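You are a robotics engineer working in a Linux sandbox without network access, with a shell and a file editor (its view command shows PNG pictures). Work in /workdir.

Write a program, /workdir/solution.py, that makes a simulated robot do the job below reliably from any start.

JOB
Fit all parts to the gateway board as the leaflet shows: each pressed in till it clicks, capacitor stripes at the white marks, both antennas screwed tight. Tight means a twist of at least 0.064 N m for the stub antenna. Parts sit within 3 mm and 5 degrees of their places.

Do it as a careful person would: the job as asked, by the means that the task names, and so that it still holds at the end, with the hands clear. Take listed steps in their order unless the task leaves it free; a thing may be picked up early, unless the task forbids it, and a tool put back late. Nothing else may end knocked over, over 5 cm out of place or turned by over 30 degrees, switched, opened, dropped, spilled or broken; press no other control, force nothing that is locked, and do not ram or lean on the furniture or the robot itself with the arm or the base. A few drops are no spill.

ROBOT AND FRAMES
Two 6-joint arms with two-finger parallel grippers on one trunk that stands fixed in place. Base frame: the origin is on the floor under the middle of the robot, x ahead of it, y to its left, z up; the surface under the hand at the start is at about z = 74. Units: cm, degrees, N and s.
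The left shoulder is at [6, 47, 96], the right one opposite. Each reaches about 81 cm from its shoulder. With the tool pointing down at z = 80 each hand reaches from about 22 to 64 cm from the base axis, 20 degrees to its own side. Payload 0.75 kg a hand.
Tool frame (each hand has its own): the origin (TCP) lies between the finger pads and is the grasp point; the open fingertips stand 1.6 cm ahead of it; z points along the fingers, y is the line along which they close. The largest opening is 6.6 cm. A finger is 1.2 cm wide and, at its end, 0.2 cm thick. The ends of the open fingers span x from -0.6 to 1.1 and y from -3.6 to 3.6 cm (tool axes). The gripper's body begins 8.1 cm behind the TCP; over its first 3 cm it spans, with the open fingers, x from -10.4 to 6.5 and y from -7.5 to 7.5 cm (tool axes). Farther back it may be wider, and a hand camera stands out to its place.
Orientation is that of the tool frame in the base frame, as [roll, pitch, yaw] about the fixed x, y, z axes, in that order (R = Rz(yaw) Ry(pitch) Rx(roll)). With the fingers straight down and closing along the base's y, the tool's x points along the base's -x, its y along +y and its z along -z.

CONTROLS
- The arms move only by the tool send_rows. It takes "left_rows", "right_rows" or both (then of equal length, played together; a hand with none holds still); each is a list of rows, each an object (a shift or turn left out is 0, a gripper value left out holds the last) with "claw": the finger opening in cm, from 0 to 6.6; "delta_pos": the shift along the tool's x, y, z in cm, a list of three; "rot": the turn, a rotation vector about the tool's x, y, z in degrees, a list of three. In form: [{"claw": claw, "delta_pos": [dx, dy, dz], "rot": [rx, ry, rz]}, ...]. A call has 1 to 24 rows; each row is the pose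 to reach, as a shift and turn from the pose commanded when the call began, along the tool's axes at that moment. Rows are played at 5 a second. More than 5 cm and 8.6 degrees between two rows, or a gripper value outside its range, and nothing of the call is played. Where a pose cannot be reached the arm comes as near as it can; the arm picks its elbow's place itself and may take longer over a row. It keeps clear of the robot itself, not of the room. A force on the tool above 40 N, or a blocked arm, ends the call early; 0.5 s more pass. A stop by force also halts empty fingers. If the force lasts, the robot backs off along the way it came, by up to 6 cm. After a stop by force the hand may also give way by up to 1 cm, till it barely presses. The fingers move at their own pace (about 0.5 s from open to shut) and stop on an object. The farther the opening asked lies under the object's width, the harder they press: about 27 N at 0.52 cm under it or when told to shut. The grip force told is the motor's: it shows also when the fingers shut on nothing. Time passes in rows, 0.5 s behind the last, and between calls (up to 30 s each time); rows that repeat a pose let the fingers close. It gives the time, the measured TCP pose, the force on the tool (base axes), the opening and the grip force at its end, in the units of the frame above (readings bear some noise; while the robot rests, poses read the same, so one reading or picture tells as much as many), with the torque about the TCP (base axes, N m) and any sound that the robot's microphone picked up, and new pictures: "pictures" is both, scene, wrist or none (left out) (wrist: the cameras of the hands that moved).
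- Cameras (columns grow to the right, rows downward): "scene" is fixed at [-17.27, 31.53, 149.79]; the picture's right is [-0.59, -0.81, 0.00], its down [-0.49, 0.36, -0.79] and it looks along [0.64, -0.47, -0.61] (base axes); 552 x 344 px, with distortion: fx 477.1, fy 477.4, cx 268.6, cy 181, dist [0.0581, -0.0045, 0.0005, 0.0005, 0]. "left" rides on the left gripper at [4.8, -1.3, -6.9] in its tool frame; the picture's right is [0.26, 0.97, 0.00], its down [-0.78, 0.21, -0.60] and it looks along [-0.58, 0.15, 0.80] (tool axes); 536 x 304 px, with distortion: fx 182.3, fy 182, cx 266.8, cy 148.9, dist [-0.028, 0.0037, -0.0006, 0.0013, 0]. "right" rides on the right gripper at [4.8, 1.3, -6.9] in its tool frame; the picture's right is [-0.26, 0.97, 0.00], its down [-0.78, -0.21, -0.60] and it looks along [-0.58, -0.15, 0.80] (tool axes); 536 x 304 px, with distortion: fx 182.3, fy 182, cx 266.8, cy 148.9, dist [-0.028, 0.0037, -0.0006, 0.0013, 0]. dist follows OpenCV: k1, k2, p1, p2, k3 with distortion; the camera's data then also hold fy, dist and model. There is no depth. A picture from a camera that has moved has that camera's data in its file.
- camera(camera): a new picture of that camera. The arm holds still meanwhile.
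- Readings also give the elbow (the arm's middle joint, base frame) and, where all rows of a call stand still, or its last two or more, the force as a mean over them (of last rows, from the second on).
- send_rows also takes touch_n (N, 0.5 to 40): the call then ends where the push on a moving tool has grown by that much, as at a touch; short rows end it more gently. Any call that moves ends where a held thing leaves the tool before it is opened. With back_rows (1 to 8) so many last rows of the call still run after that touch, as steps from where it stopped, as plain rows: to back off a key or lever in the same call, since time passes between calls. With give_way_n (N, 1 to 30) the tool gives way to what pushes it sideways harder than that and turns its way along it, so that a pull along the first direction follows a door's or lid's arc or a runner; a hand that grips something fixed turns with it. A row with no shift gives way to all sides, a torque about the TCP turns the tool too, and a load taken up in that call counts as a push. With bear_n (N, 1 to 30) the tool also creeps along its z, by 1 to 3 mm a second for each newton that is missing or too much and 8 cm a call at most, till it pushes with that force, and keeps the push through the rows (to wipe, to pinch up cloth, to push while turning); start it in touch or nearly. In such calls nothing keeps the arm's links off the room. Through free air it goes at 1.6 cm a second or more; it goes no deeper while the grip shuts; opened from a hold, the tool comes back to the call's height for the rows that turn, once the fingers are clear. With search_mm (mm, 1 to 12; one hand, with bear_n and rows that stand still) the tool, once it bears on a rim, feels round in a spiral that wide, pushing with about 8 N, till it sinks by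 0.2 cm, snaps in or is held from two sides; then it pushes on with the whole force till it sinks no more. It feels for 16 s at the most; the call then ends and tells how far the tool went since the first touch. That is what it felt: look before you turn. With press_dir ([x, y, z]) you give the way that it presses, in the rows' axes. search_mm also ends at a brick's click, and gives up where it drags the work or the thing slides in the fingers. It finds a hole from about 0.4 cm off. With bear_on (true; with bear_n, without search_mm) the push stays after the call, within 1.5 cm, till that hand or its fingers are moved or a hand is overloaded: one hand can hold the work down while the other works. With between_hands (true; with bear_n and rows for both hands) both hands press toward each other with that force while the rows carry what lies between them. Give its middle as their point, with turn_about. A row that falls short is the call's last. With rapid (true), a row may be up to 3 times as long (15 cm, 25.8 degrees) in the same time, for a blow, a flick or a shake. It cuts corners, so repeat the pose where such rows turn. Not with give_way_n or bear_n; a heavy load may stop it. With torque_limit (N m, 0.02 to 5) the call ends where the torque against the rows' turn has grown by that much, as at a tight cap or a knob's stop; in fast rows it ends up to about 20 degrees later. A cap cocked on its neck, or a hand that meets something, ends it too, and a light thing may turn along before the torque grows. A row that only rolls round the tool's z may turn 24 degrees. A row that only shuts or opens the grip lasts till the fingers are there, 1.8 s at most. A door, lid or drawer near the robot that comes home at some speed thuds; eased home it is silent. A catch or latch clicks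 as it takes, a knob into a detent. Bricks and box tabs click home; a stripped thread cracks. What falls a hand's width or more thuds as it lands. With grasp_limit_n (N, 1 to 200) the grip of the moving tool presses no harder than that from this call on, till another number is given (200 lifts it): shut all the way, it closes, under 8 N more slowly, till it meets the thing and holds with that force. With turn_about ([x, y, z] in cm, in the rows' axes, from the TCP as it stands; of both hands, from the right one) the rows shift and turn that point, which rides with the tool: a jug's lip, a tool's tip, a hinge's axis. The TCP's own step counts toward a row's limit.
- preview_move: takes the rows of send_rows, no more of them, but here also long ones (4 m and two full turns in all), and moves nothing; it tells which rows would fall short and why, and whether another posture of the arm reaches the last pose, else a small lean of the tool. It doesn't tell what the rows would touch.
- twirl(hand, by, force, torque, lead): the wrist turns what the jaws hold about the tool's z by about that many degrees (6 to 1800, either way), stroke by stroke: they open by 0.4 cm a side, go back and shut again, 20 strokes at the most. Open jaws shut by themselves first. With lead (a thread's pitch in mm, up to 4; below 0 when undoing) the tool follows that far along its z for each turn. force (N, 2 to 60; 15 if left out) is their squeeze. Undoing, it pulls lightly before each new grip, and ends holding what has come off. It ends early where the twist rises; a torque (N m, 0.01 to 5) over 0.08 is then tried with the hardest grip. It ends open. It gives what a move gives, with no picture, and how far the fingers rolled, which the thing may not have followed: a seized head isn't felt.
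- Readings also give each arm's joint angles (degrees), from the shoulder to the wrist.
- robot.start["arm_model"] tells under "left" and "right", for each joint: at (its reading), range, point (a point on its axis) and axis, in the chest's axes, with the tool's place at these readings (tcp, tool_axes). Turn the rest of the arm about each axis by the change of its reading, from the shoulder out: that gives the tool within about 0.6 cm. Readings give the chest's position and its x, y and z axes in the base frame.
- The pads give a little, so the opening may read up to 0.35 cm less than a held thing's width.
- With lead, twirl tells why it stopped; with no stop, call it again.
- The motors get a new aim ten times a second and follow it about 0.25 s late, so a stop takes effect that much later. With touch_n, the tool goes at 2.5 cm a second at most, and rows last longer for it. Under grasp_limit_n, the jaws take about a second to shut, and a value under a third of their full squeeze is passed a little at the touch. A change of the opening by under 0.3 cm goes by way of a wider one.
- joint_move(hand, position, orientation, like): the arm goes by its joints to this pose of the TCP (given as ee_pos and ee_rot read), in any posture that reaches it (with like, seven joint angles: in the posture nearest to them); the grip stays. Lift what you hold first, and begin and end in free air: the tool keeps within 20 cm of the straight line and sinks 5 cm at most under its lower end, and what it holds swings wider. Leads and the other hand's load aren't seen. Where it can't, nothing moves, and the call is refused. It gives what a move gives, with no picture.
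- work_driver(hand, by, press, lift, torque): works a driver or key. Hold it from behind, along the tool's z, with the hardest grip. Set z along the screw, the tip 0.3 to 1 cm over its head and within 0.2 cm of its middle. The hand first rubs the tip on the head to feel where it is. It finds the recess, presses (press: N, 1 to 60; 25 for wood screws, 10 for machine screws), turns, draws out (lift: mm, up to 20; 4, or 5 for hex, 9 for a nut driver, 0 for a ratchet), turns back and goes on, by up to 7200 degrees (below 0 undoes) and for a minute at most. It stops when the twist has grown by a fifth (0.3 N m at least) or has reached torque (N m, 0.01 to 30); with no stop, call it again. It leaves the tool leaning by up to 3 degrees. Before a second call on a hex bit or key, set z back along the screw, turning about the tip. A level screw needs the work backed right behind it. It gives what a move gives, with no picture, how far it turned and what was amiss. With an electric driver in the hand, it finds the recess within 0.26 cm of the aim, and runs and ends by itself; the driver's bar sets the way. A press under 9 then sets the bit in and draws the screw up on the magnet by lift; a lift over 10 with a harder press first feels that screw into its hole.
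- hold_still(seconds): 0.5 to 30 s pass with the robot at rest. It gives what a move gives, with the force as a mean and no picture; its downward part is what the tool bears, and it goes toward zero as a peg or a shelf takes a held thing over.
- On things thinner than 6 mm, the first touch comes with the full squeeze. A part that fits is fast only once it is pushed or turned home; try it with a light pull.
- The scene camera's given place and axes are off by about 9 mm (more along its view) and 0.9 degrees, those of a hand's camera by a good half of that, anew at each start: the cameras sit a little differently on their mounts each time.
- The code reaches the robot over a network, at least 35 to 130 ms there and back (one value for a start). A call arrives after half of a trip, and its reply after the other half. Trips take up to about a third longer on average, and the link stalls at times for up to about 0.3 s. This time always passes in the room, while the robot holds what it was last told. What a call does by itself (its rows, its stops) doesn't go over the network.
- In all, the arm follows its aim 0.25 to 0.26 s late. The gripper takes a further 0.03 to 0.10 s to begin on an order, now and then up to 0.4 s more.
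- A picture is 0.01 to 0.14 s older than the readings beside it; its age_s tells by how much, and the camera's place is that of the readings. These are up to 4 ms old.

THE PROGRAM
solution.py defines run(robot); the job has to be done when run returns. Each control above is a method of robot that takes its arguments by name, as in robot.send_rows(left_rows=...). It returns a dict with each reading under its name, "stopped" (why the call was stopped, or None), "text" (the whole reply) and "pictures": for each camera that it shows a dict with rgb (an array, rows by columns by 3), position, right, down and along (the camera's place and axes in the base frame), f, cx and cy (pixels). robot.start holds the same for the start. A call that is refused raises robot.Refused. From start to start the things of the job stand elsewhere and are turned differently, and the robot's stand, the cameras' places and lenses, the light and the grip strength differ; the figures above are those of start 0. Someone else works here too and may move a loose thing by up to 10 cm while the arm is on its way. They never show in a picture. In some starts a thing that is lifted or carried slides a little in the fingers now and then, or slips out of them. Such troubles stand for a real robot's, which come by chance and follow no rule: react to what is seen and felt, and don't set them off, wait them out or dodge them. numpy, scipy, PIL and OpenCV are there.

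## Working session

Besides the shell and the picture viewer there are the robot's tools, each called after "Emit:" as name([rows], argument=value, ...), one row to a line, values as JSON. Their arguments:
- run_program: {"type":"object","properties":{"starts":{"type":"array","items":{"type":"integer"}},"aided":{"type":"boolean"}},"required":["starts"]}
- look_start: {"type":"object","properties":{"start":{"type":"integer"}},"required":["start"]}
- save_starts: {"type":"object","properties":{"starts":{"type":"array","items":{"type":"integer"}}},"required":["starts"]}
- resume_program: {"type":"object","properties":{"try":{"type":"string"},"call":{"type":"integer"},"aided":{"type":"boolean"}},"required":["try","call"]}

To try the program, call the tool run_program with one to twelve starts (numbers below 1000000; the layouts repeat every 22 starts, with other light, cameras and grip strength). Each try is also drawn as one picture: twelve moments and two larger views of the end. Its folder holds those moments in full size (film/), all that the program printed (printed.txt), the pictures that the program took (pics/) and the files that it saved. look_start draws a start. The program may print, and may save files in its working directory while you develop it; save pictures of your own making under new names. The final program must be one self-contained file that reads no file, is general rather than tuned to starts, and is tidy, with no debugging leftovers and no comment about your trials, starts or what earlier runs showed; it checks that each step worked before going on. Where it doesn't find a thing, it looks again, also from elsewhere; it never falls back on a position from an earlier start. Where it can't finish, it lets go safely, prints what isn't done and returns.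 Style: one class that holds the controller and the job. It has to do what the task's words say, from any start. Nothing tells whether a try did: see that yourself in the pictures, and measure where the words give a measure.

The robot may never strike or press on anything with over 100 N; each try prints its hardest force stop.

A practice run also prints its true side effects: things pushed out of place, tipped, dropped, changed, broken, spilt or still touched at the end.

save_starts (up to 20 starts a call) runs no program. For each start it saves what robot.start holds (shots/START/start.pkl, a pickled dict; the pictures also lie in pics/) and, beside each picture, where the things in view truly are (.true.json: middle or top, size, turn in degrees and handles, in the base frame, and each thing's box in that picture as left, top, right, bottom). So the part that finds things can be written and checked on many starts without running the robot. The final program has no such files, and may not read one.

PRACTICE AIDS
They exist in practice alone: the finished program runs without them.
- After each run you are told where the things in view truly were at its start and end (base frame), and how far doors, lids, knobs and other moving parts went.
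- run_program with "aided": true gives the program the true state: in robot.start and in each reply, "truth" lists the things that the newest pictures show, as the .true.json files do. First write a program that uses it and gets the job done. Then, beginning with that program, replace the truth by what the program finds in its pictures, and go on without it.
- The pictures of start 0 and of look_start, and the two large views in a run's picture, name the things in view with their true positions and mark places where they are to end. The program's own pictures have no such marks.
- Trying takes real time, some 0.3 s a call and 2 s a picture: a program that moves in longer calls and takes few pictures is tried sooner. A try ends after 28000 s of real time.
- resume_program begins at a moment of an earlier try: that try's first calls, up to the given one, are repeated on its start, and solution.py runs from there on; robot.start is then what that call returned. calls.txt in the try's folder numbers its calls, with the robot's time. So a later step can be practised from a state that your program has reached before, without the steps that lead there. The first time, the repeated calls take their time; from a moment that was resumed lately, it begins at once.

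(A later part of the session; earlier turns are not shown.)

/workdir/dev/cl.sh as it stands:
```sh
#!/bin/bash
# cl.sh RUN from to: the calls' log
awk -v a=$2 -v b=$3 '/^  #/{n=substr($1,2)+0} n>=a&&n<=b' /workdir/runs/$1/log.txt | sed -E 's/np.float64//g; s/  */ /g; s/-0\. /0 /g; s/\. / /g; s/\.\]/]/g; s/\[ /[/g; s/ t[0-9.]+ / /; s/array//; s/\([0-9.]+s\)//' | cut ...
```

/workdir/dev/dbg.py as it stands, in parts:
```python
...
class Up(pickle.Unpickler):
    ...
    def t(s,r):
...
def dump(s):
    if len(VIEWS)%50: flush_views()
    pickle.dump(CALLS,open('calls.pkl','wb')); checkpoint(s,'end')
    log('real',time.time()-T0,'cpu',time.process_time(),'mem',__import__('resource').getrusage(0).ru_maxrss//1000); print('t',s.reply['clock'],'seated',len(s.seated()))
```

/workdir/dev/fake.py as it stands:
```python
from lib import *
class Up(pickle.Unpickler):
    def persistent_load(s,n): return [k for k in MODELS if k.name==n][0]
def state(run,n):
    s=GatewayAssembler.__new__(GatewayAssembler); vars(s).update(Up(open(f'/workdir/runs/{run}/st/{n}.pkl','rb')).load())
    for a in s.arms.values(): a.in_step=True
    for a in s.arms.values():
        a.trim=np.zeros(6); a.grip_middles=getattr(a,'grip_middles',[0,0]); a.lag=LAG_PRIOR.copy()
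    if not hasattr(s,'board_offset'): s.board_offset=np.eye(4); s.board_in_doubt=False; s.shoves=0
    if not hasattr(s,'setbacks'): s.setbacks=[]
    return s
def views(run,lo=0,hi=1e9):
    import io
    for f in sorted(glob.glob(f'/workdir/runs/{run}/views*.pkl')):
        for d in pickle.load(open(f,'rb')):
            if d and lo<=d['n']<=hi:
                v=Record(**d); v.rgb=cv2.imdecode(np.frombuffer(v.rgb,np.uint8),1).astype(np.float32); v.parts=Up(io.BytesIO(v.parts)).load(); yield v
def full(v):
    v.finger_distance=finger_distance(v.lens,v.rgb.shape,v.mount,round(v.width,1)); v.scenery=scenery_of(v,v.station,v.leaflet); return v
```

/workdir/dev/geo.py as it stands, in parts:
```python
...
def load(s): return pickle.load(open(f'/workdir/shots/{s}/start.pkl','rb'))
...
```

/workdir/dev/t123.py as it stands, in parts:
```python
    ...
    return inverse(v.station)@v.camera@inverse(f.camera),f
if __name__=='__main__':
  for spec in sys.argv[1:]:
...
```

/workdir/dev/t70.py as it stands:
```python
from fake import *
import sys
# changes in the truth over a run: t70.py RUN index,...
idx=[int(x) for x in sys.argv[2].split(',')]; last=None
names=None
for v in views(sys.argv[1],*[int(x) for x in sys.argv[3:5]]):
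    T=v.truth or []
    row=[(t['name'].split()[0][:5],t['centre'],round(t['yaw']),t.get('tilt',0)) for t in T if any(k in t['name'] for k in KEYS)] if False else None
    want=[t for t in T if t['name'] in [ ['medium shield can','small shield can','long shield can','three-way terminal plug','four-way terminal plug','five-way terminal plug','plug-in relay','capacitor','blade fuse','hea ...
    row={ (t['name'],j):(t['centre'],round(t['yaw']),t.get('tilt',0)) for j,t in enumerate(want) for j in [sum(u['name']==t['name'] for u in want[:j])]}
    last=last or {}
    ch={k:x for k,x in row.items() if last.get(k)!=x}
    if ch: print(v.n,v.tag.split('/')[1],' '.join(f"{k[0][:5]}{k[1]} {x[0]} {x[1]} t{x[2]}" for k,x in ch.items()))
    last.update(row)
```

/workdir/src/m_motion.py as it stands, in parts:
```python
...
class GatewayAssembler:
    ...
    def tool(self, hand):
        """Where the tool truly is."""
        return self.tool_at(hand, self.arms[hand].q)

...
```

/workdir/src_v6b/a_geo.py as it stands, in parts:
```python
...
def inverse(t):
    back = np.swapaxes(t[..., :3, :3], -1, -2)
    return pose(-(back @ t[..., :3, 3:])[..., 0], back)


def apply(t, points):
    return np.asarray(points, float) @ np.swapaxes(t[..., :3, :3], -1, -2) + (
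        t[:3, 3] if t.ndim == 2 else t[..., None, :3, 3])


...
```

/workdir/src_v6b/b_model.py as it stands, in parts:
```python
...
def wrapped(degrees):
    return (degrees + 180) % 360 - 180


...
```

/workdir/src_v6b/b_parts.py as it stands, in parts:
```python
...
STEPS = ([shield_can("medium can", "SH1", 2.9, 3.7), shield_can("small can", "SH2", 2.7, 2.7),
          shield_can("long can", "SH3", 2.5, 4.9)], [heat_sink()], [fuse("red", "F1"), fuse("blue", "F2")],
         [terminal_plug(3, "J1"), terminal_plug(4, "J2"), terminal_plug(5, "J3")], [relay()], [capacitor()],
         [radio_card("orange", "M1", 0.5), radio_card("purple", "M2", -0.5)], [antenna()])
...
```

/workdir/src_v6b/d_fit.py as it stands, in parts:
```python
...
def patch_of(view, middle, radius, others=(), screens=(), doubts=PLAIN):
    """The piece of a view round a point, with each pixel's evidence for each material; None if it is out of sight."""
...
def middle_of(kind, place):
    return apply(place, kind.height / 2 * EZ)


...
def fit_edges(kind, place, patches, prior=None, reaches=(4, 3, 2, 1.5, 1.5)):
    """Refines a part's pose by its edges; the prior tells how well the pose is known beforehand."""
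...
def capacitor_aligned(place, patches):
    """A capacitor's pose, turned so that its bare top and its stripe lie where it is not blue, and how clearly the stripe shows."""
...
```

View /workdir/v/a.png

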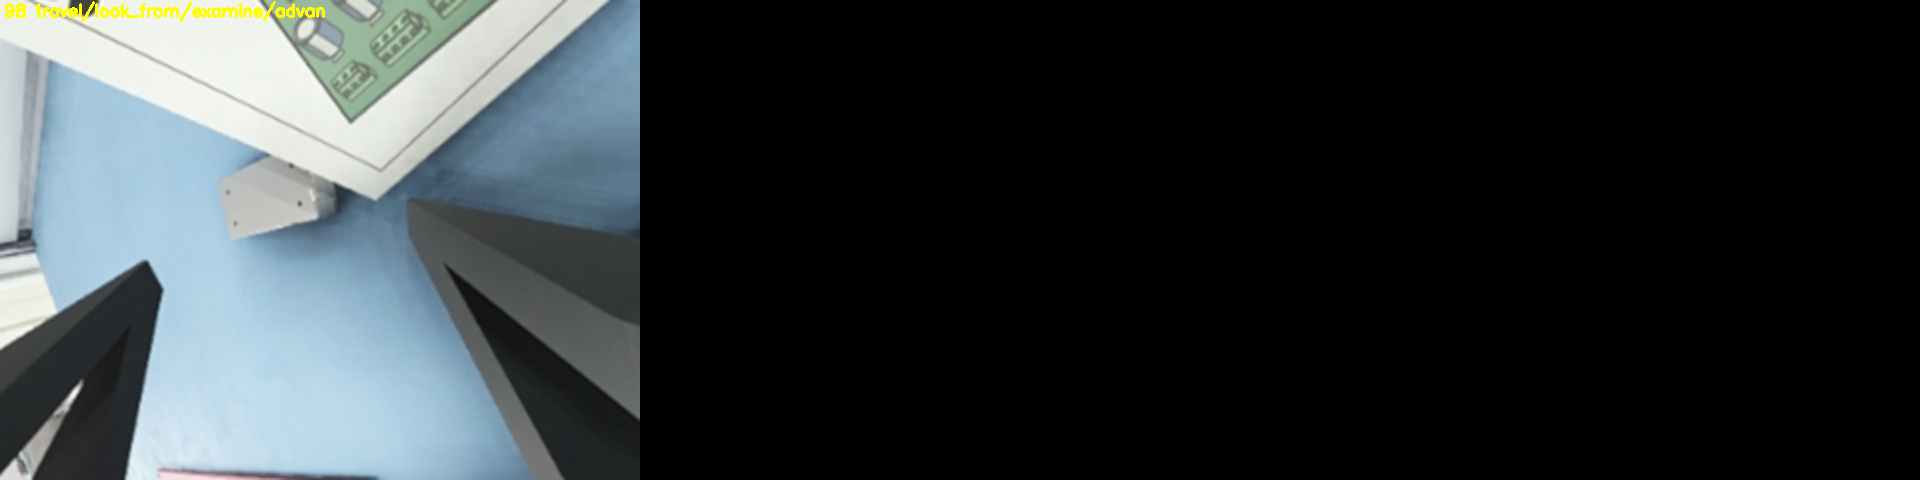

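```bash
cd /workdir; dev/sm2.sh 028_start{22,24,26,27,28,29,30,31,34} | cut -c1-420
```

```text
== 028_start22
smacan@84 medcan@116 POP@117 PRESS_TOP ('small can', np.True_, []) (0.5s) PRESS_TOP ('medium can', True, ['snap']) (0.4s) search@153 search@160 search@166 search@171 loncan@207 heasin@230 heasin@257 redfus@300 
  !303 the right arm did not get where it was sent; snatch 
  !320 the blue fuse is not gripped as it should be; snatch blufus@362 snatch 4-wplu@405 3-wplu@431 5-wplu@459 rel@486 rel@513 rel@540 
  !572 the capacitor does not sit in the hand as planned; cap@596 cap@643 orarad@668 purrad@713 ant@741 screwr 
  !934 the antenna does not go into ANT1; ant@990x11 screwr real 3861.886219739914 cpu 254.710796086 mem 320 END 1148 2144.8
== 028_start24
loncan@64 medcan@104 smacan@131 heasin@153 heasin@176 
  !193 the right arm was stopped: stopped in row 1 (right hand): the; redfus@222 snatch blufus@272 5-wplu@298 3-wplu@323 4-wplu@349 rel@375 rel@401 rel@448 
  !462 the capacitor does not sit in the hand as planned; 
  !482 the capacitor does not sit in the hand as planned; cap@525x2 cap@562x2 orarad@598 purrad@640 ant@660 screwr ant@809 screwr real 3359.0779762268066 cpu 209.155858421 mem 314 END 935 1816.2
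== 028_start26
loncan@73 medcan@112 smacan@138 heasin@159 heasin@198 snatch redfus@239 blufus@280 snatch 5-wplu@326 3-wplu@352 4-wplu@395 rel@423 rel@460x2 rel@483 
  !497 the capacitor does not sit in the hand as planned; cap@599x2 cap@630 orarad@655 search@661 purrad@702 ant@725 screwr ant@877 screwr real 3651.8283920288086 cpu 210.537639834 mem 283 END 1012 2015.7
== 028_start27

  !71 the long can has shifted in the fingers; loncan@99x2 medcan@122 smacan@146 heasin@172 heasin@250x6(NO CLICK) PRESS_TOP ('heat sink', False, []) (0.5s) heasin@283 search@303 search@308 search@312 search@315 search@319 search@321 redfus@360 search@368 snatch blufus@411 4-wplu@436 5-wplu@465 search@472 search@478 search@481 search@484 3-wplu@508 rel@526 rel@552 search@559 search@562 search@565 search@569 search@57
  !703 the capacitor does not go into C2; 
  !812 the capacitor does not go into C2; cap@913x16 cap@952 purrad@994 orarad@1029(NO CLICK) orarad@1051x2(NO CLICK) orarad@1064(NO CLICK) 
  !1077 the orange radio card has shifted in the fingers; orarad@1108x2 ant@1170x5 screwr ant@1320 screwr real 4794.661258459091 cpu 449.252791122 mem 324 END 1448 2772.6
== 028_start28
loncan@67 smacan@88 medcan@112 heasin@136 heasin@166x2 blufus@210 redfus@250 4-wplu@276 5-wplu@300 3-wplu@324 rel@350 rel@374 rel@396 cap@467 cap@495 orarad@534 purrad@563 ant@586 screwr ant@740 screwr real 3220.3202996253967 cpu 220.528591644 mem 274 END 873 1751.2
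== 028_start29
smacan@68 loncan@115 medcan@139 heasin@163 heasin@202 redfus@243 snatch blufus@302 3-wplu@327 5-wplu@353 4-wplu@377 rel@418 rel@444 rel@473 cap@509 
  !557 the capacitor does not sit in the hand as planned; cap@603 
  !633 the right arm did not get where it was sent; orarad@665 purrad@710 ant@734 screwr ant@887 screwr real 3763.18283700943 cpu 226.273972335 mem 260 END 1039 2141.9
== 028_start30
medcan@70 loncan@93 smacan@115 heasin@139 heasin@159 blufus@205x3(NO CLICK) PRESS_TOP ('blue fuse', False, []) (0.5s) redfus@257 search@269 search@277 blufus@326 5-wplu@354 4-wplu@388 3-wplu@434x3 rel@476 rel@508x2 
  !593 the relay does not go into K3; rel@621x7 cap@653 cap@679 purrad@741 orarad@767 ant@790 screwr ant@934 screwr real 3800.111489057541 cpu 257.866481764 mem 251 END 1067 2017.7
== 028_start31
loncan@67 smacan@89 POP@131 medcan@131(NO CLICK) PRESS_TOP ('medium can', True, ['snap']) (0.5s) heasin@189 search@195 heasin@214 snatch redfus@274 snatch blufus@335 3-wplu@360 5-wplu@387 4-wplu@413 rel@439 rel@463 rel@504x2(NO CLICK) rel@520(NO CLICK) rel@534(NO CLICK) 
  !537 the relay has shifted in the fingers; rel@569 cap@631 cap@673 orarad@722 purrad@749 ant@769 screwr search@904 ant@924 screwr real 3534.6883323192596 cpu 236.482314008 mem 357 END 1054 2008.1
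== 028_start34
smacan@67 loncan@111 medcan@155 heasin@178 heasin@203 blufus@253 snatch redfus@294 5-wplu@320 3-wplu@345 4-wplu@374 rel@393 rel@415 rel@455 
  !465 the capacitor does not sit in the hand as planned; cap@536x2 search@545 search@551 search@560 
  !575 the capacitor does not sit in the hand as planned; cap@605 orarad@629 purrad@675 ant@704x2 screwl ant@885 screwr real 3678.7933917045593 cpu 231.765341576 mem 269 END 1010 2048.0
```

```bash
cd /workdir/dev; ./cl.sh 028_start22 299 305 230; echo; ./cl.sh 028_start24 186 196 250; echo; ./cl.sh 028_start29 628 635 200; echo;  ./cl.sh 028_start22 112 118 200; echo; ./cl.sh 028_start31 120 133 170
```

```text
 #299 bear/press_home r* [-5.58 -1.61 0.04] rv [-0.6 0.1 1.5] F [6 5 15] w 1.8 31.2 heard: snap | stops so far: 1, the hardest at 40 N
 #300 bear/press_home r* [-5.6 -1.61 0.05] rv [-0.7 0.1 1.6] F [0 0 7] w 1.8 30.8 stops so far: 1, the hardest at 40 N
PRESS_HOME red fuse True off [-0.03 -0.07 -0.16 -0.81 0.06 1.7 ] 
 #301 let_go/insert r [-5.7 -0.25 2.02] z [0.01 -0.64 -0.77] F [1 1 4] w 3.21 0.1 stops so far: 1, the hardest at 40 N
 #302 lift/let_go r [-5.77 -0.29 5.38] z [0.01 -0.64 -0.76] F [-1 -1 -6] w 3.21 0.1 stops so far: 1, the hardest at 40 N
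CHECKPOINT 302 blue fuse [57.1 -8.8 75 ] up[-0.48 0.88 -0.03] m0.52 lean cpu 116
 #303 travel/look_from r [3.25 16.1 2.94] z [0.2 0 -0.98] F [-16 -13 2] w 3.21 0.0 stops so far: 1, the hardest at 40 N
TROUBLE the right arm did not get where it was sent
 #304 rest/recover r [3.26 16.1 2.94] z [0.2 0 -0.98] F [-15 -12 2] w 3.21 0.0 stops so far: 1, the hardest at 40 N
 #305 lift/recover r [3.16 16 4.46] z [0.19 -0.01 -0.98] F [5 3 -6] w 3.21 0.1 stops so far: 1, the hardest at 40 N
CHECKPOINT 305 blue fuse [57.1 -8.8 75 ] up[-0.48 0.88 -0.03] m0.52 lean cpu 116

 #186 creep/pick r [12.36 -8.42 -0.99] z [0.04 0.03 -1 ] F [-12 -2 5] w 3.27 0.1 
 #187 creep/line_up r [12.38 -8.42 -0.99] z [0.04 0.03 -1 ] F [-1 0 -0] w 3.28 0.1 
 #188 rest/pick r [12.4 -8.42 -0.98] z [0.04 0.03 -1 ] F [-1 1 1] w 1.83 32.8 
 #189 lift/pick r* [11.74 -8.84 0.65] rv [48.4 90.4 95.4] F [0 0 -5] w 1.83 32.6 
REFIT 1 [-0.03 0 -0.01 0 -0.04 0 ] 
 #190 travel/go_over r* [-14.82 -6.29 -1.28] rv [36.1 -101 -106.7] F [1 -1 3] w 1.83 32.9 
REFIT 1 [0 0 0 0 0 0] 
 #191 creep/lay_down r* [-14.86 -6.29 -2.34] rv [36 -101 -106.8] F [-6 -3 12] w 1.83 32.9 
 #192 creep/lay_down r* [-14.84 -6.28 -2.34] rv [36.2 -100.8 -106.7] F [-6 -2 16] w 1.83 33.3 
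 #193 rest/let_go r [-15.45 -5.78 -0.9 ] z [-0.04 0.04 -1 ] F [-1 0 1] w 2.33 0.1 stops so far: 1, the hardest at 40 N | stopped in row 1 (right hand): the force on the tool passed its limit at 40 N (the readings are from after the stop); the command
TROUBLE the right arm was stopped: stopped in row 1 (right hand): the force on the tool passed its limit at 40 N (the readings are from after the stop); the commanded pose is now the measured one
 #194 rest/recover r [-15.31 -5.77 -0.91] z [-0.04 0.04 -1 ] F [0 -1 1] w 3.23 0.1 stops so far: 1, the hardest at 40 N
 #195 lift/recover r [-15.16 -5.79 1.39] z [-0.04 0.04 -1 ] F [-2 0 -7] w 3.23 0.0 stops so far: 1, the hardest at 40 N
CHECKPOINT 195 red fuse [32.7 -35.3 74.2] up[0 1 0.05] m1.31 cpu 103
 #196 travel/look_from r [-15.06 -5.77 1.41] z [-0.04 0.04 -1 ] F [0 -1 1] w 3.23 0.0 stops so far: 1, the hardest at 40 N

 #628 creep/line_up r [-15.74 -10.8 -0.02] z [0.38 0.67 -0.64] F [0 0 6] w 4.77 0.1 
 #629 creep/pick r [-15.42 -10.84 -0.68] z [0.4 0.66 -0.64] F [-1 -1 6] w 4.77 0.1 
 #630 creep/line_up r [-15.66 -10.8 -0.77] z [0.39 0.66 -0.64] F [0 0 -1] w 4.77 0.1 
 #631 rest/pick r [-15.74 -10.87 -0.93] z [0.38 0.66 -0.65] F [1 0 0] w 3.29 25.3 
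 #632 lift/pick r* [-14.64 -8.6 0.62] rv [90.3 52.6 -90.7] F [2 1 -9] w 3.29 25.5 
REFIT 1 [-0.19 0 -0.2 0 0.45 0 ] 
 #633 travel/go_over r* [-3.21 -7.89 9.03] rv [45.6 9 -30.8] F [-6 -3 2] w 3.29 24.9 right hand out of reach, approached as far as the arm can: row 17 (row 17: the arm can't take that pose from this p
TROUBLE the right arm did not get where it was sent
 #634 rest/recover r* [-3.21 -7.97 8.94] rv [45.2 9 -30.8] F [-5 -3 2] w 3.29 25.0 
 #635 lift/recover r* [-2.69 -7.8 11.35] rv [47.3 6.6 -29.6] F [4 2 -2] w 3.29 25.0 

 #112 bear/feel_in r* [5.66 5.91 0.14] rv [0.3 -0.5 180 ] F [10 5 6] w 3.57 29.1 
FEEL_IN medium can True off [-0.12 -0.02 0.1 -0.04 0.53 0.11] depth 0.60 
 #113 creep/press_home r* [5.67 5.91 0.15] rv [-0.1 0.3 -179.9] F [2 1 -2] w 3.57 29.1 
 #114 bear/press_home r* [5.67 5.96 -0.12] rv [0.3 0.6 -179.7] F [-4 -3 6] w 3.57 29.6 
 #115 bear/press_home r* [5.76 5.99 -0.26] rv [0.7 0.6 -179.7] F [4 2 13] w 3.57 29.7 heard: snap
 #116 bear/press_home r* [5.75 5.99 -0.24] rv [0.8 0.6 -179.6] F [-4 -2 6] w 3.57 29.4 
PRESS_HOME medium can True off [-0.03 0.07 -0.28 0 -0.16 0.5 ] 
 #117 let_go/insert r [5.18 6.2 1.58] z [0.18 0.01 -0.98] F [6 4 7] w 5.04 0.0 heard: pop
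 #118 lift/let_go r [5.26 6.22 5.11] z [0.18 0.01 -0.98] F [3 2 -6] w 5.07 0.0 

 #120 creep/line_up r [-20.07 29.22 -1.06] z [0.01 0.01 -1 ] F [0 1 -0] w 5.13 0.1 
 #121 rest/pick r [-20.06 29.23 -1.05] z [0.01 0.01 -1 ] F [-2 -4 0] w 3.54 29.0 
 #122 lift/pick r* [-19.7 29.58 0.42] rv [1.3 0.5 -139.2] F [3 9 -5] w 3.54 28.4 
REFIT 1 [0.01 0.01 0.02 0 -0.45 0 ] 
 #123 travel/go_over r* [5.96 5.9 1.85] rv [-0.1 0.1 179.8] F [1 0 3] w 3.54 28.6 
REFIT 1 [0 0 0 0 0 0] 
 #124 creep/sight_socket r* [5.69 5.94 0.96] rv [-0.3 -0.8 179.7] F [16 8 -5] w 3.54 29.3 
REFIT 1 [0 0 0 0 0 -0] 
SIGHT_SOCKET seat [5.73 5.93 0.08] fix [-0.02 -0.04 0.08] part-seat [-0.04 0.01 0.88 0.1 0.3 -0.02] 
 #125 creep/line_up r* [5.87 6.04 0.96] rv [-1.1 -1.3 179.8] F [10 6 -1] w 3.54 28.8 
 #126 creep/line_up r* [5.76 5.99 0.91] rv [-0.8 -1.1 179.7] F [4 3 -1] w 3.54 28.2 
 #127 dip/touch_down r* [5.61 5.89 0.52] rv [-0.2 -0.7 179.7] F [-2 -2 2] w 3.54 28.2 
 #128 bear/feel_in r* [5.68 5.9 0.32] rv [-0.5 -0.8 179.8] F [-6 -3 5] w 3.54 28.6 
FEEL_IN medium can True off [-0.04 -0.03 0.24 0.11 0.21 0.01] depth 0.60 
 #129 creep/press_home r* [5.73 5.95 0.23] rv [-0.8 -1 179.8] F [-10 -5 4] w 3.54 28.7 
 #130 bear/press_home r* [5.75 5.96 -0.01] rv [-0.9 -1 179.8] F [12 7 6] w 3.54 29.6 heard: snap
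 #131 bear/press_home r* [5.73 5.95 -0.04] rv [-0.9 -1 179.9] F [-3 -1 5] w 3.54 29.0 heard: pop
PRESS_HOME medium can False off [0.01 0.03 -0.12 0.2 -0.09 0.14] 
 #132 rest/stands_in r* [5.73 5.93 0.09] rv [-0.8 -0.8 179.9] F [-4 -2 -1] w 3.54 28.7 
REFIT 1 [0 0 0 0 0 -0] 
STANDS_IN True 
 #133 let_go/insert r [5.44 6.02 1.75] z [0.02 0.01 -1 ] F [3 2 -1] w 5.13 0.1 
```

```bash
cd /workdir/dev; grep -E "^(PLAN|SIGHT_SOCKET|FEEL_IN|TROUBLE|PRESS_HOME|REFIT 0)" ../runs/028_start27/log.txt | awk '/PLAN capacitor/{f=1} /PLAN purple/{f=0} f' | sed -E 's/  */ /g; s/-0\. /0 /g' | cut -c1-175; python t70.py 028_start27 7 630 960 | cut -c1-100
```

```text
PLAN capacitor [ 65.4 -63.5 75.1] up[ 0.86 -0.51 0.01] m1.02 ex -> right None slant 16>15 w2.18+0.7 tip[-0.23 0.06 1.38] y[0.26 0.97 0. ] camup 0.0>0.0 (5.0s)
PLAN capacitor [ 56. -58.4 76.3] up[ 0. 0 1.] m0.35 ex -> right C2 slant 0>0 w2.18+1.4 tip[ 0.12 0 1.5 ] y[0 -1. 0.] camup 0.0>0.0 (0.7s)
SIGHT_SOCKET seat [ 0.02 8.48 -0.67] fix [ 0.02 -0.02 -0.12] part-seat [-0.07 0.14 0.99 -0.06 0.01 -0.03] (1.2s)
FEEL_IN capacitor False off [ 0.25 -0.07 0.61 -0.41 -0.35 -0.24] depth 0.60 (0.1s)
FEEL_IN capacitor False off [-0.03 0.01 0.6 0. 0.49 -0.03] depth 0.60 (0.0s)
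FEEL_IN capacitor False off [-0.08 -0.11 0.59 -0.14 0.49 0.06] depth 0.60 (0.0s)
FEEL_IN capacitor False off [ 0.17 0.14 0.58 0.5 0.29 -0.14] depth 0.60 (0.0s)
FEEL_IN capacitor False off [-0.18 -0.11 0.6 0.13 1.05 0.17] depth 0.60 (0.1s)
FEEL_IN capacitor False off [0.05 0.19 0.6 0.91 0.69 0.65] depth 0.60 (0.0s)
TROUBLE the capacitor does not go into C2
PLAN capacitor [ 35.6 -30.4 74.9] up[ 0.96 -0.29 0. ] m1.05 ex -> right None slant 13>0 w2.17+1.4 tip[-0.21 0.12 2.1 ] y[0.5 0.87 0. ] camup 0.0>0.0 (4.3s)
PLAN capacitor [ 37.1 -33.3 75. ] up[ 0.74 -0.67 0. ] m0.91 ex -> right C2 slant 48>45 w2.17+0.7 tip[-0.06 0.1 2.58] y[0.87 0.5 0. ] camup -0.7>0.7 (0.9s)
SIGHT_SOCKET seat [ 0.07 8.56 -0.5 ] fix [0.07 0.06 0.05] part-seat [-0.2 0 0.8 -0.23 0.55 0.11] (1.3s)
FEEL_IN capacitor False off [ 0.07 -0.06 0.43 1.75 0.82 -2.14] depth 0.60 (0.0s)
FEEL_IN capacitor False off [-0.17 0.07 0.46 2.5 1.78 -1.74] depth 0.60 (0.1s)
FEEL_IN capacitor False off [-0.06 0.09 0.44 5.26 1.73 -2.56] depth 0.60 (0.0s)
FEEL_IN capacitor False off [-0.01 -0.18 0.43 1.85 1.55 -1.57] depth 0.60 (0.1s)
FEEL_IN capacitor False off [ 0.16 -0.17 0.44 4.29 1.47 -2.83] depth 0.60 (0.0s)
FEEL_IN capacitor False off [-0.07 -0.19 0.44 2.31 1. -1.5 ] depth 0.60 (0.1s)
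FEEL_IN capacitor False off [-0.06 0.35 0.44 0.94 0.91 -1.2 ] depth 0.60 (0.0s)
FEEL_IN capacitor False off [ 0.08 0.25 0.44 1.37 0.96 -2.05] depth 0.60 (0.1s)
TROUBLE the capacitor does not go into C2
PLAN capacitor [ 37.4 -33.2 74.9] up[ 0.14 -0.99 0 ] m0.82 ex -> right None slant 8>30 w2.18+1.4 tip[0. 0.24 2.1 ] y[-1. 0. 0.] camup 0.0>-0.0 (5.1s)
PLAN capacitor [ 31.1 -26.8 74.9] up[-0.12 -0.99 0 ] m0.92 ex -> right None slant 8>15 w2.18+1.4 tip[0.06 0.23 2.1 ] y[-0.97 0.26 0. ] camup 0.0>-0.0 (1.7s)
PLAN capacitor [ 30.7 -30.7 74.9] up[-0.16 -0.99 0. ] m0.87 ex -> right None slant 6>15 w2.18+1.4 tip[0.06 0.23 2.1 ] y[-0.97 0.26 0. ] camup -0.0>-0.0 (2.1s)
PLAN capacitor [ 30.7 -30.8 74.9] up[-0.19 -0.98 0.01] m0.90 ex -> right None slant 4>15 w2.18+1.4 tip[0.06 0.23 2.1 ] y[-0.97 0.26 0. ] camup -0.0>-0.0 (2.0s)
PLAN capacitor [ 31.2 -30.9 75. ] up[-0.74 -0.68 0. ] m0.95 ex -> right C2 slant 45>45 w2.15+1.4 tip[0.17 0.17 2.58] y[ 0.71 -0.71 0. ] camup -0.7>0.7 (0.7s)
SIGHT_SOCKET seat [ 0.1 8.5 -0.53] fix [ 0.1 0 0.02] part-seat [-0.01 -0.13 1.03 -0.21 0.07 0.16] (1.1s)
FEEL_IN capacitor False off [ 0.08 -0.01 0.62 2.25 1.64 -2.38] depth 0.60 (0.0s)
FEEL_IN capacitor True off [-0.16 -0.1 0.13 2.19 2.04 -1.51] depth 0.60 (0.1s)
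PRESS_HOME capacitor True off [-0.17 -0.09 0.13 2.43 2.01 -1.76] (0.0s)
PLAN capacitor [ 38. -34.1 75. ] up[-0.77 -0.64 0. ] m0.78 ex -> right None slant 5>15 w2.15+1.4 tip[0.17 0.17 2.1 ] y[-0.71 0.71 0. ] camup -0.0>-0.0 (7.0s)
PLAN capacitor [ 35.9 -30.8 74.9] up[-0.35 -0.94 0. ] m0.87 ex -> right C1 slant 46>45 w2.17+0.7 tip[0.12 0.21 3.18] y[ 0.87 -0.5 0. ] camup -0.7>0.7 (2.5s)
SIGHT_SOCKET seat [ 0.09 11.89 -0.53] fix [ 0.09 0 0.02] part-seat [ 0.08 -0.05 1.06 -0.04 0.2 -0.32] (1.3s)
FEEL_IN capacitor True off [-0.1 -0.12 -0.03 0 0.41 -0.63] depth 0.60 (0.0s)
PRESS_HOME capacitor True off [-0.11 -0.14 -0.06 0.08 0.36 -0.64] (0.0s)
PLAN orange radio card [29.4 -5.8 74.4] up[ 1. 0 -0.01] m0.89 ex -> right None slant 1>0 w3.40+1.4 tip[-0.12 0. 2.1 ] y[0. 1. 0.] camup -0.0>0.0 (6.6s)
630 pick capac0 [64.6, -63.5, 78.0] -11 t90 capac1 [55.9, -58.6, 76.2] -45 t11
631 go_over capac0 [35.2, -30.0, 76.3] -41 t90
637 go_over capac0 [35.6, -30.4, 75.1] -41 t90
643 pick capac1 [55.9, -58.7, 79.4] -43 t4
644 go_over capac1 [52.9, -26.2, 79.8] -30 t2
645 sight_socket capac1 [52.9, -26.4, 78.7] -30 t3
656 insert capac1 [53.0, -26.6, 78.6] -30 t1
666 insert capac1 [53.1, -26.4, 78.8] -29 t1
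674 insert capac1 [52.9, -26.7, 78.6] -29 t1
681 insert capac1 [53.2, -26.4, 78.9] -29 t2
692 insert capac1 [53.0, -26.5, 78.6] -29 t1
703 insert capac1 [53.4, -26.2, 78.7] -28 t2
707 go_over capac1 [29.5, -26.0, 76.9] 153 t1
713 look_from capac1 [31.1, -26.9, 75.1] -21 t90
720 pick capac0 [36.0, -30.7, 78.1] -40 t90
721 go_over capac0 [37.1, -33.5, 76.5] -80 t90
726 look_from capac0 [37.1, -33.3, 75.1] -80 t90
736 pick capac0 [37.1, -34.3, 77.9] -80 t90
738 go_over capac0 [52.7, -26.3, 79.5] -78 t1
739 sight_socket capac0 [52.7, -26.3, 78.7] -78 t1
746 insert capac0 [53.4, -26.3, 78.9] -80 t2
755 insert capac0 [53.0, -26.4, 78.7] -79 t1
764 insert capac0 [53.0, -26.5, 78.7] -80 t1
773 insert capac0 [53.1, -26.6, 78.8] -79 t1
783 insert capac0 [53.2, -26.7, 78.7] -80 t2
793 insert capac0 [52.9, -26.5, 78.7] -79 t1
801 insert capac0 [52.9, -26.0, 78.7] -78 t1
812 insert capac0 [53.4, -26.1, 78.8] -79 t2
816 go_over capac0 [37.1, -33.2, 76.1] -116 t92
823 look_from capac0 [37.3, -33.2, 75.1] -110 t90
833 pick capac0 [37.1, -33.5, 78.1] -109 t90
834 go_over capac0 [37.4, -34.0, 76.1] -10 t90
839 look_from capac0 [38.0, -34.1, 75.1] -11 t90
850 pick capac1 [31.4, -26.3, 78.2] -106 t90
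851 go_over capac1 [31.2, -30.9, 76.2] -10 t90
856 look_from capac1 [30.6, -30.7, 75.1] -10 t90
864 pick capac1 [30.1, -30.6, 78.1] -9 t90
865 go_over capac1 [31.0, -30.8, 76.4] -10 t90
870 look_from capac1 [30.7, -30.8, 75.1] -10 t90
880 pick capac1 [30.4, -30.7, 78.1] -9 t90
881 go_over capac1 [31.0, -30.9, 76.3] -9 t91
886 look_from capac1 [31.2, -30.9, 75.1] -10 t90
894 pick capac1 [31.2, -30.9, 78.0] -10 t90
895 go_over capac1 [52.7, -26.7, 79.2] -86 t2
896 sight_socket capac1 [53.0, -26.6, 78.8] -86 t1
905 insert capac1 [53.1, -26.6, 78.7] -88 t1
917 look_from capac1 [53.0, -26.5, 77.9] -90 t1
926 pick capac0 [38.2, -34.2, 78.2] -11 t90
928 go_over capac0 [35.8, -31.0, 76.3] 90 t90
933 look_from capac0 [35.8, -30.8, 75.1] 90 t90
944 pick capac0 [35.8, -31.2, 78.1] 91 t90
946 go_over capac0 [53.1, -23.3, 79.8] -89 t1
947 sight_socket capac0 [53.1, -23.1, 79.0] -90 t1
956 look_from capac0 [52.9, -23.1, 77.9] -90 t2
```

```bash
cd /workdir/dev; grep -n "def capacitor_aligned" -B3 -A32 ../src/d_fit.py; grep -n "CLEAR_STRIPE =" -B1 ../src/*.py; cat t85.py; python t85.py 028_start27:643-645 028_start27:736-739 028_start27:894-896; ./cl.sh 028_start27 643 645 120 | grep REFIT;  ./cl.sh 028_start27 736 739 120 | grep REFIT
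```

```text
294-    return np.array([total, weight])
295-
296-
297:def capacitor_aligned(place, patches):
298-    """A capacitor's pose, turned so that its bare top and its stripe lie where it is not blue, and how clearly the stripe shows."""
299-    angles = np.arange(0, 360, 3)
300-    outward = about(EZ, angles) @ -EX
301-    radii = outward[:, None] * np.linspace(0, 1, 6)[:, None]
302-    ends = [place, place @ pose(4.17 * EZ, about(EX, 180))]
303-    bare = [greyness(end, patches, 0.4 * radii + 3.57 * EZ, EZ).mean(1) @ (1, -0.3) for end in ends]
304-    place = ends[int(bare[1] > bare[0] + 0.05)]
305-    grey, seen = (greyness(place, patches, 0.78 * outward[:, None] + 0.28 * radii + 3.57 * EZ, EZ) + [[0.03], [0.1]]
306-                  + 0.7 * greyness(place, patches, 1.07 * outward[:, None] + np.outer(np.linspace(1, 3.2, 6), EZ), outward))
307-    apart = np.abs(wrapped(angles[:, None] - angles))
308-    scores = np.where(apart < 24, 1 / 15, np.where(apart < 42, -0.5 / 12, 0)) @ (grey / seen)
309-    pins = np.zeros(len(angles))
310-    for patch in patches:
311-        local = inverse(patch.camera) @ place
312-        if unit(inverse(local)[:3, 3])[2] < 0.35:
313-            pixels = project(patch.lens, apply(local, 0.5 * outward[:, None] + np.outer([0.05, 0.15, 0.25, 0.35], EZ)))
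314-            pins += sample(cv2.GaussianBlur(patch.evidence[..., MATERIALS.index("pin")], (0, 0), 0.8), pixels).mean(1)
315-    best = np.argmax(scores + 0.06 * (pins + np.roll(pins, len(angles) // 2)))
316-    return place @ pose(rotation=about(EZ, angles[best])), scores[best]
317-
318-
319-def wire_holes_seen(kind, place, patches):
320-    """For a plug, the number of patches that show its wire holes where this pose has them, less those that show a blank face."""
321-    holes, total = np.array([piece.vertices.mean(0) for piece in kind.pieces if piece.material == "hole"]), 0
322-    for patch in patches if len(holes) else ():
323-        local = inverse(patch.camera) @ place
324-        dark, light = (project(patch.lens, apply(local, (row + np.linspace(-0.25, 0.25, 5)[:, None, None] * EZ).reshape(-1, 3)))
325-                       for row in (holes, (holes[1:] + holes[:-1]) / 2))
326-        if sample(patch.free.astype(np.float32), dark).mean() > 0.7 and patch.scale > 8:
327-            levels = [np.log(sample(patch.rgb[..., 1], row) + 8).reshape(5, -1).mean(1) for row in (light, dark)]
328-            facing = -unit(inverse(local)[:3, 3] - holes.mean(0))[0]
329-            total += np.clip(facing / 0.15 - 1, 0, 1) * np.clip((levels[0] - levels[1]).max() / 0.15 - 1, -1, 1)
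../src/d_fit.py-22-SHARP = 12
../src/d_fit.py:23:CLEAR_STRIPE = 0.35
# held-part tiles: t85.py RUN:lo-hi ...  (model drawn in red)
from fake import *
import sys
T=[]
for a in sys.argv[1:]:
    run,r=a.split(':'); lo,hi=map(int,r.split('-'))
    V=list(views(run,lo,hi+40))
    for v,nx in zip(V,V[1:]):
        h=[p for p in v.parts if p.state=='held']
        if not h or v.n>hi: continue
        p=([p for p in nx.parts if p.state=='held'] or h)[0]; L=inverse(v.mount)@p.in_hand; c=project(v.lens,middle_of(p.kind,L)).astype(int); o=np.maximum(c-55,0)
        t=big(v.rgb[o[1]:o[1]+110,o[0]:o[0]+110],2)
        for b in p.kind.bulk: wire(t,v.lens,L,b,2,o=o)
        cv2.putText(t,'%d'%v.n,(1,11),0,.42,(255,255,0),1); T.append(t)
show(T[:12],6)
REFIT 1 [-0.03 0 -0.02 -0.07 0.31 48 ] 0.6563808268850256
REFIT 1 [0 0 0 0 0 -0] 0.6563808268850256
REFIT 1 [0 0 0 0 0 0] 0.6563808268850256
REFIT 1 [-0.02 0 0 0 0.19 0 ] 0.8037086924211347
REFIT 1 [0 0 0 0 0 0] 0.8037086924211347
REFIT 1 [0 0 0 0 0 0] 0.8037086924211347
```

View /workdir/v/a.png

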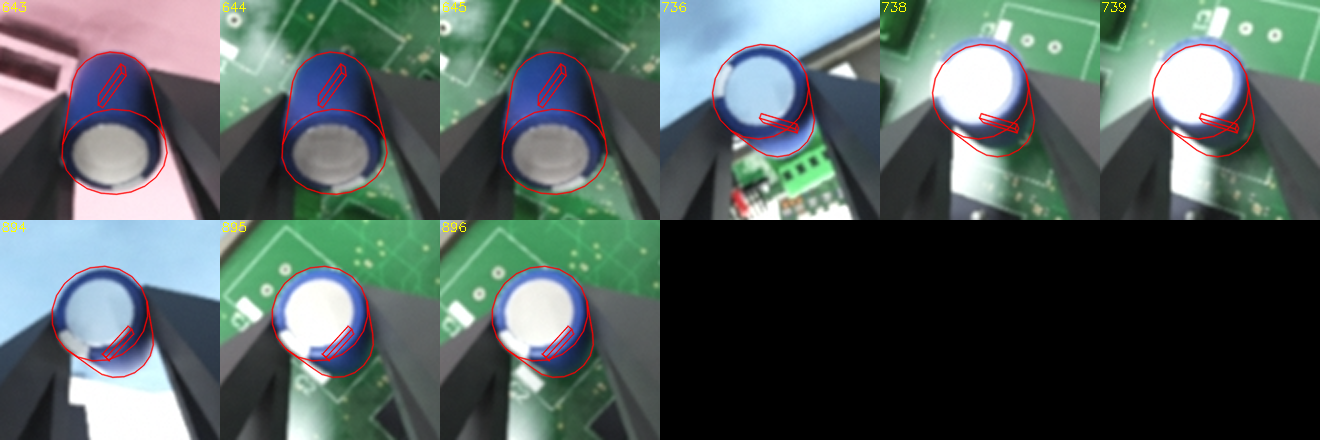

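```bash
cd /workdir/dev; grep -n "^def greyness" -A14 ../src/d_fit.py; cat > t126.py <<'E'
from fake import *
import io
D=[]
for run in sorted(glob.glob('/workdir/runs/02[5678]_*')):
    run=os.path.basename(run); seq=[]
    for f in sorted(glob.glob(f'/workdir/runs/{run}/views*.pkl')):
        for d in pickle.load(open(f,'rb')):
            if not d: continue
            if not d['tag'].startswith(('lift/pick','travel/go_over/sight','creep/sight_socket')): continue
            P=Up(io.BytesIO(d['parts'])).load(); h=[p for p in P if p.state=='held']
            if not h or h[0].kind.name!='capacitor': continue
            d=dict(d); d['in_hand']=h[0].in_hand; del d['parts']
            if d['tag'].startswith('lift'): seq=[d]
            else: seq.append(d)
            if d['tag'].startswith('creep') and len(seq)==3:
                m=middle_of(h[0].kind,d['tool']@d['in_hand'])
                T=[t for t in d['truth'] or [] if t['name']=='capacitor' and np.linalg.norm(np.array(t['centre'])-m)<1.5]
                if T: D.append(dict(run=run,views=seq,true=T[0]))
pickle.dump(D,open('caps.pkl','wb'))
out=[]
for e in D:
    d=e['views'][2]; P=d['tool']@d['in_hand']; yaw=np.degrees(np.arctan2(P[1,0],P[0,0]))
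    out.append(f"{e['run'][2]}.{e['run'][9:]}:{d['n']} {wrapped(e['true']['yaw']+90-yaw):.0f}")
print(len(D),' | '.join(out))
E
python t126.py; ls -la caps.pkl
```

```text
280:def greyness(place, patches, spots, normals):
281-    """For each row of spots on a capacitor, how far all but one lack the sleeve's blue (0 to 1), and how well it is seen."""
282-    total, weight = 0, 1e-6
283-    for patch in patches:
284-        local = inverse(patch.camera) @ place
285-        pixels = project(patch.lens, apply(local, spots))
286-        free, rgb = sample(patch.free.astype(np.float32), pixels) > 0.99, sample(patch.rgb, pixels)
287-        eye, fingers = patch.camera[:3, 3], fingers_at(patch.view.tool, patch.view.width)
288-        before_fingers = nearest_entry(fingers, eye, apply(place, spots) - eye) > 1
289-        free |= before_fingers & (sample(patch.view.finger_distance[patch.window], pixels) < 2)
290-        blue = np.sort(np.where(free, (rgb[..., 2] - rgb[..., 0]) / (rgb[..., 2] + 8), 0))[:, -2]
291-        facing = (unit(inverse(local)[:3, 3] - spots.mean(1)) * normals).sum(1)
292-        trust = np.clip(2.5 * (facing - 0.15), 0, 1) * (free.mean(1) > 0.6)
293-        total, weight = total + trust * np.clip((0.42 - blue) / 0.22, 0, 1), weight + trust
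294-    return np.array([total, weight])
37 7.11:631 -1 | 7.11:668 1 | 7.13:1101 2 | 7.13:1144 12 | 7.14:606 1 | 7.14:704 2 | 7.14:783 0 | 7.14:877 -2 | 7.15:571 -1 | 7.15:667 1 | 7.17:568 0 | 7.17:602 3 | 7.18:819 2 | 8.22:591 -1 | 8.22:635 1 | 8.23:629 1 | 8.23:657 -5 | 8.24:507 1 | 8.24:544 -2 | 8.26:582 -0 | 8.26:616 -1 | 8.27:645 60 | 8.27:739 12 | 8.27:896 4 | 8.27:947 0 | 8.28:460 0 | 8.28:487 2 | 8.29:505 -2 | 8.29:596 -2 | 8.30:644 -2 | 8.30:669 -4 | 8.31:619 -1 | 8.31:665 1 | 8.34:523 1 | 8.34:600 0 | 8.41:658 2 | 8.41:719 3
-rw-r--r-- 1 agent agent 24793525 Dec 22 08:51 caps.pkl
```

```bash
cd /workdir/dev; cat > t127.py <<'E'
from fake import *
import sys
K=STEPS[5][0]; D=pickle.load(open('caps.pkl','rb'))
def mk(d):
    v=Record(**d); v.rgb=cv2.imdecode(np.frombuffer(v.rgb,np.uint8),1).astype(np.float32); return full(v)
def near_fit(v,in_hand,shift=0.15,swing=3):
    place=v.tool@in_hand; axes=np.kron(np.eye(2),v.tool[:3,:3]); patches=[patch_of(v,middle_of(K,place),3.6,doubts=["green"])]
    prior=axes@np.diag(1/np.square([shift,0.07,shift,0.2,swing,0.2]))@axes.T
    return fit_edges(K,place,patches,prior),patches
if __name__=='__main__':
  for e in D:
    d=e['views'][2]; H=d['in_hand']; P=d['tool']@H; err0=wrapped(e['true']['yaw']+90-np.degrees(np.arctan2(P[1,0],P[0,0]))); row=[]
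    for d in e['views']:
        v=mk(d); near,patches=near_fit(v,H)
        for pl in (near,v.tool@H):
            t,sc=capacitor_aligned(pl,patches); R=(inverse(pl)@t); row.append(f"{wrapped(err0-np.degrees(np.arctan2(R[1,0],R[0,0]))):4.0f}{'F' if R[2,2]<0 else ''}({sc:.1f})")
        row.append('d%.2f'%np.abs(apply(near,K.hull.vertices)-apply(v.tool@H,K.hull.vertices)).max()+' |')
    print(f"{e['run'][2]}.{e['run'][9:]}:{d['n']:4d} {err0:3.0f} |",' '.join(row))
E
python t127.py | sed 's/  */ /g; s/(0\./(./g'
```

```text
7.11: 631 -1 | -1(.8) -1(.8) d0.02 | -1(.8) -1(.8) d0.07 | -1(.8) -1(.8) d0.06 |
7.11: 668 1 | 1(.8) 1(.8) d0.07 | -2(.6) 4(.7) d0.03 | -2(.7) 4(.7) d0.03 |
7.13:1101 2 | 2(.9) 2(.9) d0.02 | 2(.9) 2(.8) d0.03 | 2(.9) 2(.8) d0.02 |
7.13:1144 12 | 15(.8) 9(.8) d0.05 | 3(.8) 6(.9) d0.14 | 3(.8) 6(.8) d0.12 |
7.14: 606 1 | -2(.9) -2(.9) d0.03 | 4(.6) 4(.6) d0.07 | 4(.6) 4(.6) d0.08 |
7.14: 704 2 | 2(.8) 2(.8) d0.02 | -4(.8) 2(.8) d0.02 | -4(.8) 2(.8) d0.02 |
7.14: 783 0 | 0(.9) 3(.8) d0.05 | 0(.8) 0(.8) d0.11 | 0(.8) 0(.8) d0.11 |
7.14: 877 -2 | -2(.8) -2(.8) d0.05 | -2(.8) -2(.8) d0.07 | -2(.8) -2(.8) d0.06 |
7.15: 571 -1 | -1(.8) -1(.8) d0.02 | -4(.8) -1(.8) d0.11 | -4(.8) -1(.8) d0.14 |
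7.15: 667 1 | 1(.8) 1(.8) d0.02 | -5(.8) -2(.8) d0.12 | -5(.8) -2(.8) d0.10 |
7.17: 568 0 | 0(.8) 0(.8) d0.02 | 3(.8) 0(.8) d0.03 | 3(.8) 0(.8) d0.02 |
7.17: 602 3 | 3(.8) 3(.8) d0.01 | -3(.8) -3(.8) d0.04 | -3(.8) -3(.8) d0.05 |
7.18: 819 2 | -1(.9) 2(.9) d0.02 | 2(.8) 2(.8) d0.01 | 2(.8) 2(.8) d0.02 |
8.22: 591 -1 | -4(.8) -4(.8) d0.10 | 2(.8) 2(.8) d0.07 | 2(.8) 2(.8) d0.07 |
8.22: 635 1 | 1(.8) 1(.8) d0.06 | -2(.8) -2(.8) d0.12 | -2(.8) -2(.8) d0.13 |
8.23: 629 1 | 1(.9) 1(.9) d0.04 | -32(.5) 103(.5) d0.04 | 19(.5) 103(.5) d0.05 |
8.23: 657 -5 | -5(.8) -5(.8) d0.03 | -5(.8) -5(.8) d0.03 | -5(.8) -5(.8) d0.06 |
8.24: 507 1 | 1(.8) 1(.9) d0.05 | -44(.5) -44(.5) d0.03 | 7(.5) 7(.5) d0.01 |
8.24: 544 -2 | -2(.9) -2(.9) d0.05 | 166(.5) 163(.5) d0.08 | 172(.5) 166(.5) d0.06 |
8.26: 582 -0 | -0(.8) -0(.8) d0.02 | -63(.5) 24(.5) d0.14 | 66(.5) 24(.5) d0.14 |
8.26: 616 -1 | -1(.8) -1(.8) d0.00 | 5(.8) -1(.8) d0.03 | 2(.8) -1(.8) d0.02 |
8.27: 645 60 | 60(.7) 60(.6) d0.09 | -6(.6) -0(.6) d0.06 | -6(.6) -3(.6) d0.13 |
8.27: 739 12 | 12(.8) 12(.9) d0.13 | -18(.5) 96(.6) d0.20 | 63(.5) 96(.6) d0.20 |
8.27: 896 4 | 4(.8) 4(.8) d0.03 | -5(.8) 4(.8) d0.04 | 4(.8) 4(.8) d0.22 |
8.27: 947 0 | 0(.8) 0(.8) d0.15 | 6(.8) 6(.8) d0.09 | 3(.8) 6(.8) d0.13 |
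8.28: 460 0 | 0(.9) 0(.9) d0.02 | -3(.9) -3(.9) d0.02 | -3(.9) -3(.9) d0.01 |
8.28: 487 2 | 2(.8) -1(.8) d0.02 | 29(.5) 17(.5) d0.06 | 119(.5) 11(.5) d0.16 |
8.29: 505 -2 | -2(.8) -2(.8) d0.13 | -5(.7) -2(.7) d0.15 | -5(.7) -5(.6) d0.14 |
8.29: 596 -2 | -2(.8) -5(.8) d0.01 | -2(.8) -5(.8) d0.01 | -2(.8) -5(.8) d0.01 |
8.30: 644 -2 | -2(.8) -2(.8) d0.02 | -2(.8) -2(.8) d0.08 | -2(.8) -2(.8) d0.07 |
8.30: 669 -4 | -4(.8) -4(.8) d0.08 | 5(.7) 5(.7) d0.14 | 5(.7) 5(.7) d0.15 |
8.31: 619 -1 | -1(.8) -1(.8) d0.05 | -79(.5) 47(.5) d0.04 | 11(.5) 41(.5) d0.04 |
8.31: 665 1 | 1(.8) 1(.8) d0.04 | -2(.8) -2(.9) d0.10 | -2(.8) -2(.9) d0.08 |
8.34: 523 1 | 1(.8) 1(.8) d0.02 | -5(.8) -5(.8) d0.07 | -5(.8) -5(.8) d0.07 |
8.34: 600 0 | -3(.7) -3(.7) d0.10 | -3(.8) -3(.8) d0.17 | -3(.8) -3(.8) d0.17 |
8.41: 658 2 | 2(.9) 2(.8) d0.02 | -94(.5) -157(.5) d0.03 | 8(.5) -157(.5) d0.03 |
8.41: 719 3 | 3(.8) 3(.8) d0.04 | 3(.8) 3(.8) d0.04 | 3(.8) 3(.8) d0.09 |
```

```bash
cd /workdir/runs; for r in 028_start*; do grep -B40 "TROUBLE the capacitor does not sit" $r/log.txt | grep -E "^(PLAN |REFIT|TROUBLE)" | grep -B2 "^TROUBLE the capacitor does not sit" | grep -v "^--\|TROUBLE" | sed -E 's/  */ /g; s/-0\. /0 /g; s/capacitor//; s/camup.*//' | cut -c1-140 | paste - - | sed "s/^/${r:9} /"; done; cd ../dev; python t85.py 028_start22:572-572 028_start24:462-462 028_start24:482-482 028_start26:497-497 028_start29:557-557 028_start34:465-465 028_start34:575-575 028_start23:608-608
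```

```text
22 PLAN  [ 34.9 -30.9 75.1] up[ 0.38 -0.92 0. ] m0.85 ex -> right None slant 46>45 w2.18+1.4 tip[-0.06 0.23 2.46] y[-0.97 -0.26 0. ] 	REFIT 1 [ -0.11 0 -0.04 -59.03 0.05 59.76] 0.48042161905553854
23 PLAN  [ 32.4 -30.1 75. ] up[ 0.41 -0.91 0. ] m1.03 ex -> right C1 slant 48>45 w2.15+0.5 tip[-0.08 0.08 1.74] y[0.71 0.71 0. ] 	REFIT 1 [ -0.08 0 -0.01 10.6 -0.03 -10.61] 0.8710069650652346
24 PLAN  [ 57.5 -61.2 75.6] up[0.18 0.98 0. ] m0.97 ex -> right C2 slant 46>45 w2.18+1.4 tip[0 -0.24 1.74] y[-1. 0. 0.] 	REFIT 1 [ -0.04 0. 0.01 118.07 0.01 -119.51] 0.6613699588938671
24 PLAN  [ 51.6 -53. 75.6] up[ 0.24 -0.97 0. ] m0.85 ex -> right C2 slant 45>45 w2.18+1.4 tip[-0.09 0.35 2.34] y[0.97 0.26 0. ] 	REFIT 1 [ -0.15 0. -0.06 -125.8 0.02 124.51] 0.5433650568149322
26 PLAN  [ 61.4 -50.8 76.4] up[0 0 1.] m1.03 ex -> right C2 slant 0>0 w2.17+1.4 tip[ 0.1 -0.06 1.5 ] y[-0.5 -0.87 0. ] 	REFIT 1 [0 0 0.01 0. 0.05 69.01] 0.6013196771127247
29 PLAN  [ 32.5 -30.3 75.7] up[ 0. 0. -1.] m0.89 ex -> right None slant 45>45 w2.18+1.4 tip[0.36 0. 2.46] y[0. 1. 0.] 	REFIT 1 [ -0.38 0. 0.4 72.03 147.75 72.84] 0.36569045515917376
34 PLAN  [ 52.8 -35.9 75.6] up[0.38 0.92 0. ] m0.79 ex -> right None slant 23>0 w2.18+1.1 tip[0 -0.24 2.1 ] y[-1. 0. 0.] 	REFIT 1 [-0.04 0 -0.01 9. 0.29 0. ] 0.5482339060040936
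34 PLAN  [ 54.3 -29.3 75.6] up[-0.97 -0.25 0. ] m0.72 ex -> right C1 slant 45>45 w2.18+1.4 tip[0.12 0.03 2.94] y[ 0.26 -0.97 0. ] 	REFIT 1 [ 0.01 0 -0.03 -89.11 -0.19 84.79] 0.36639634975933316
```

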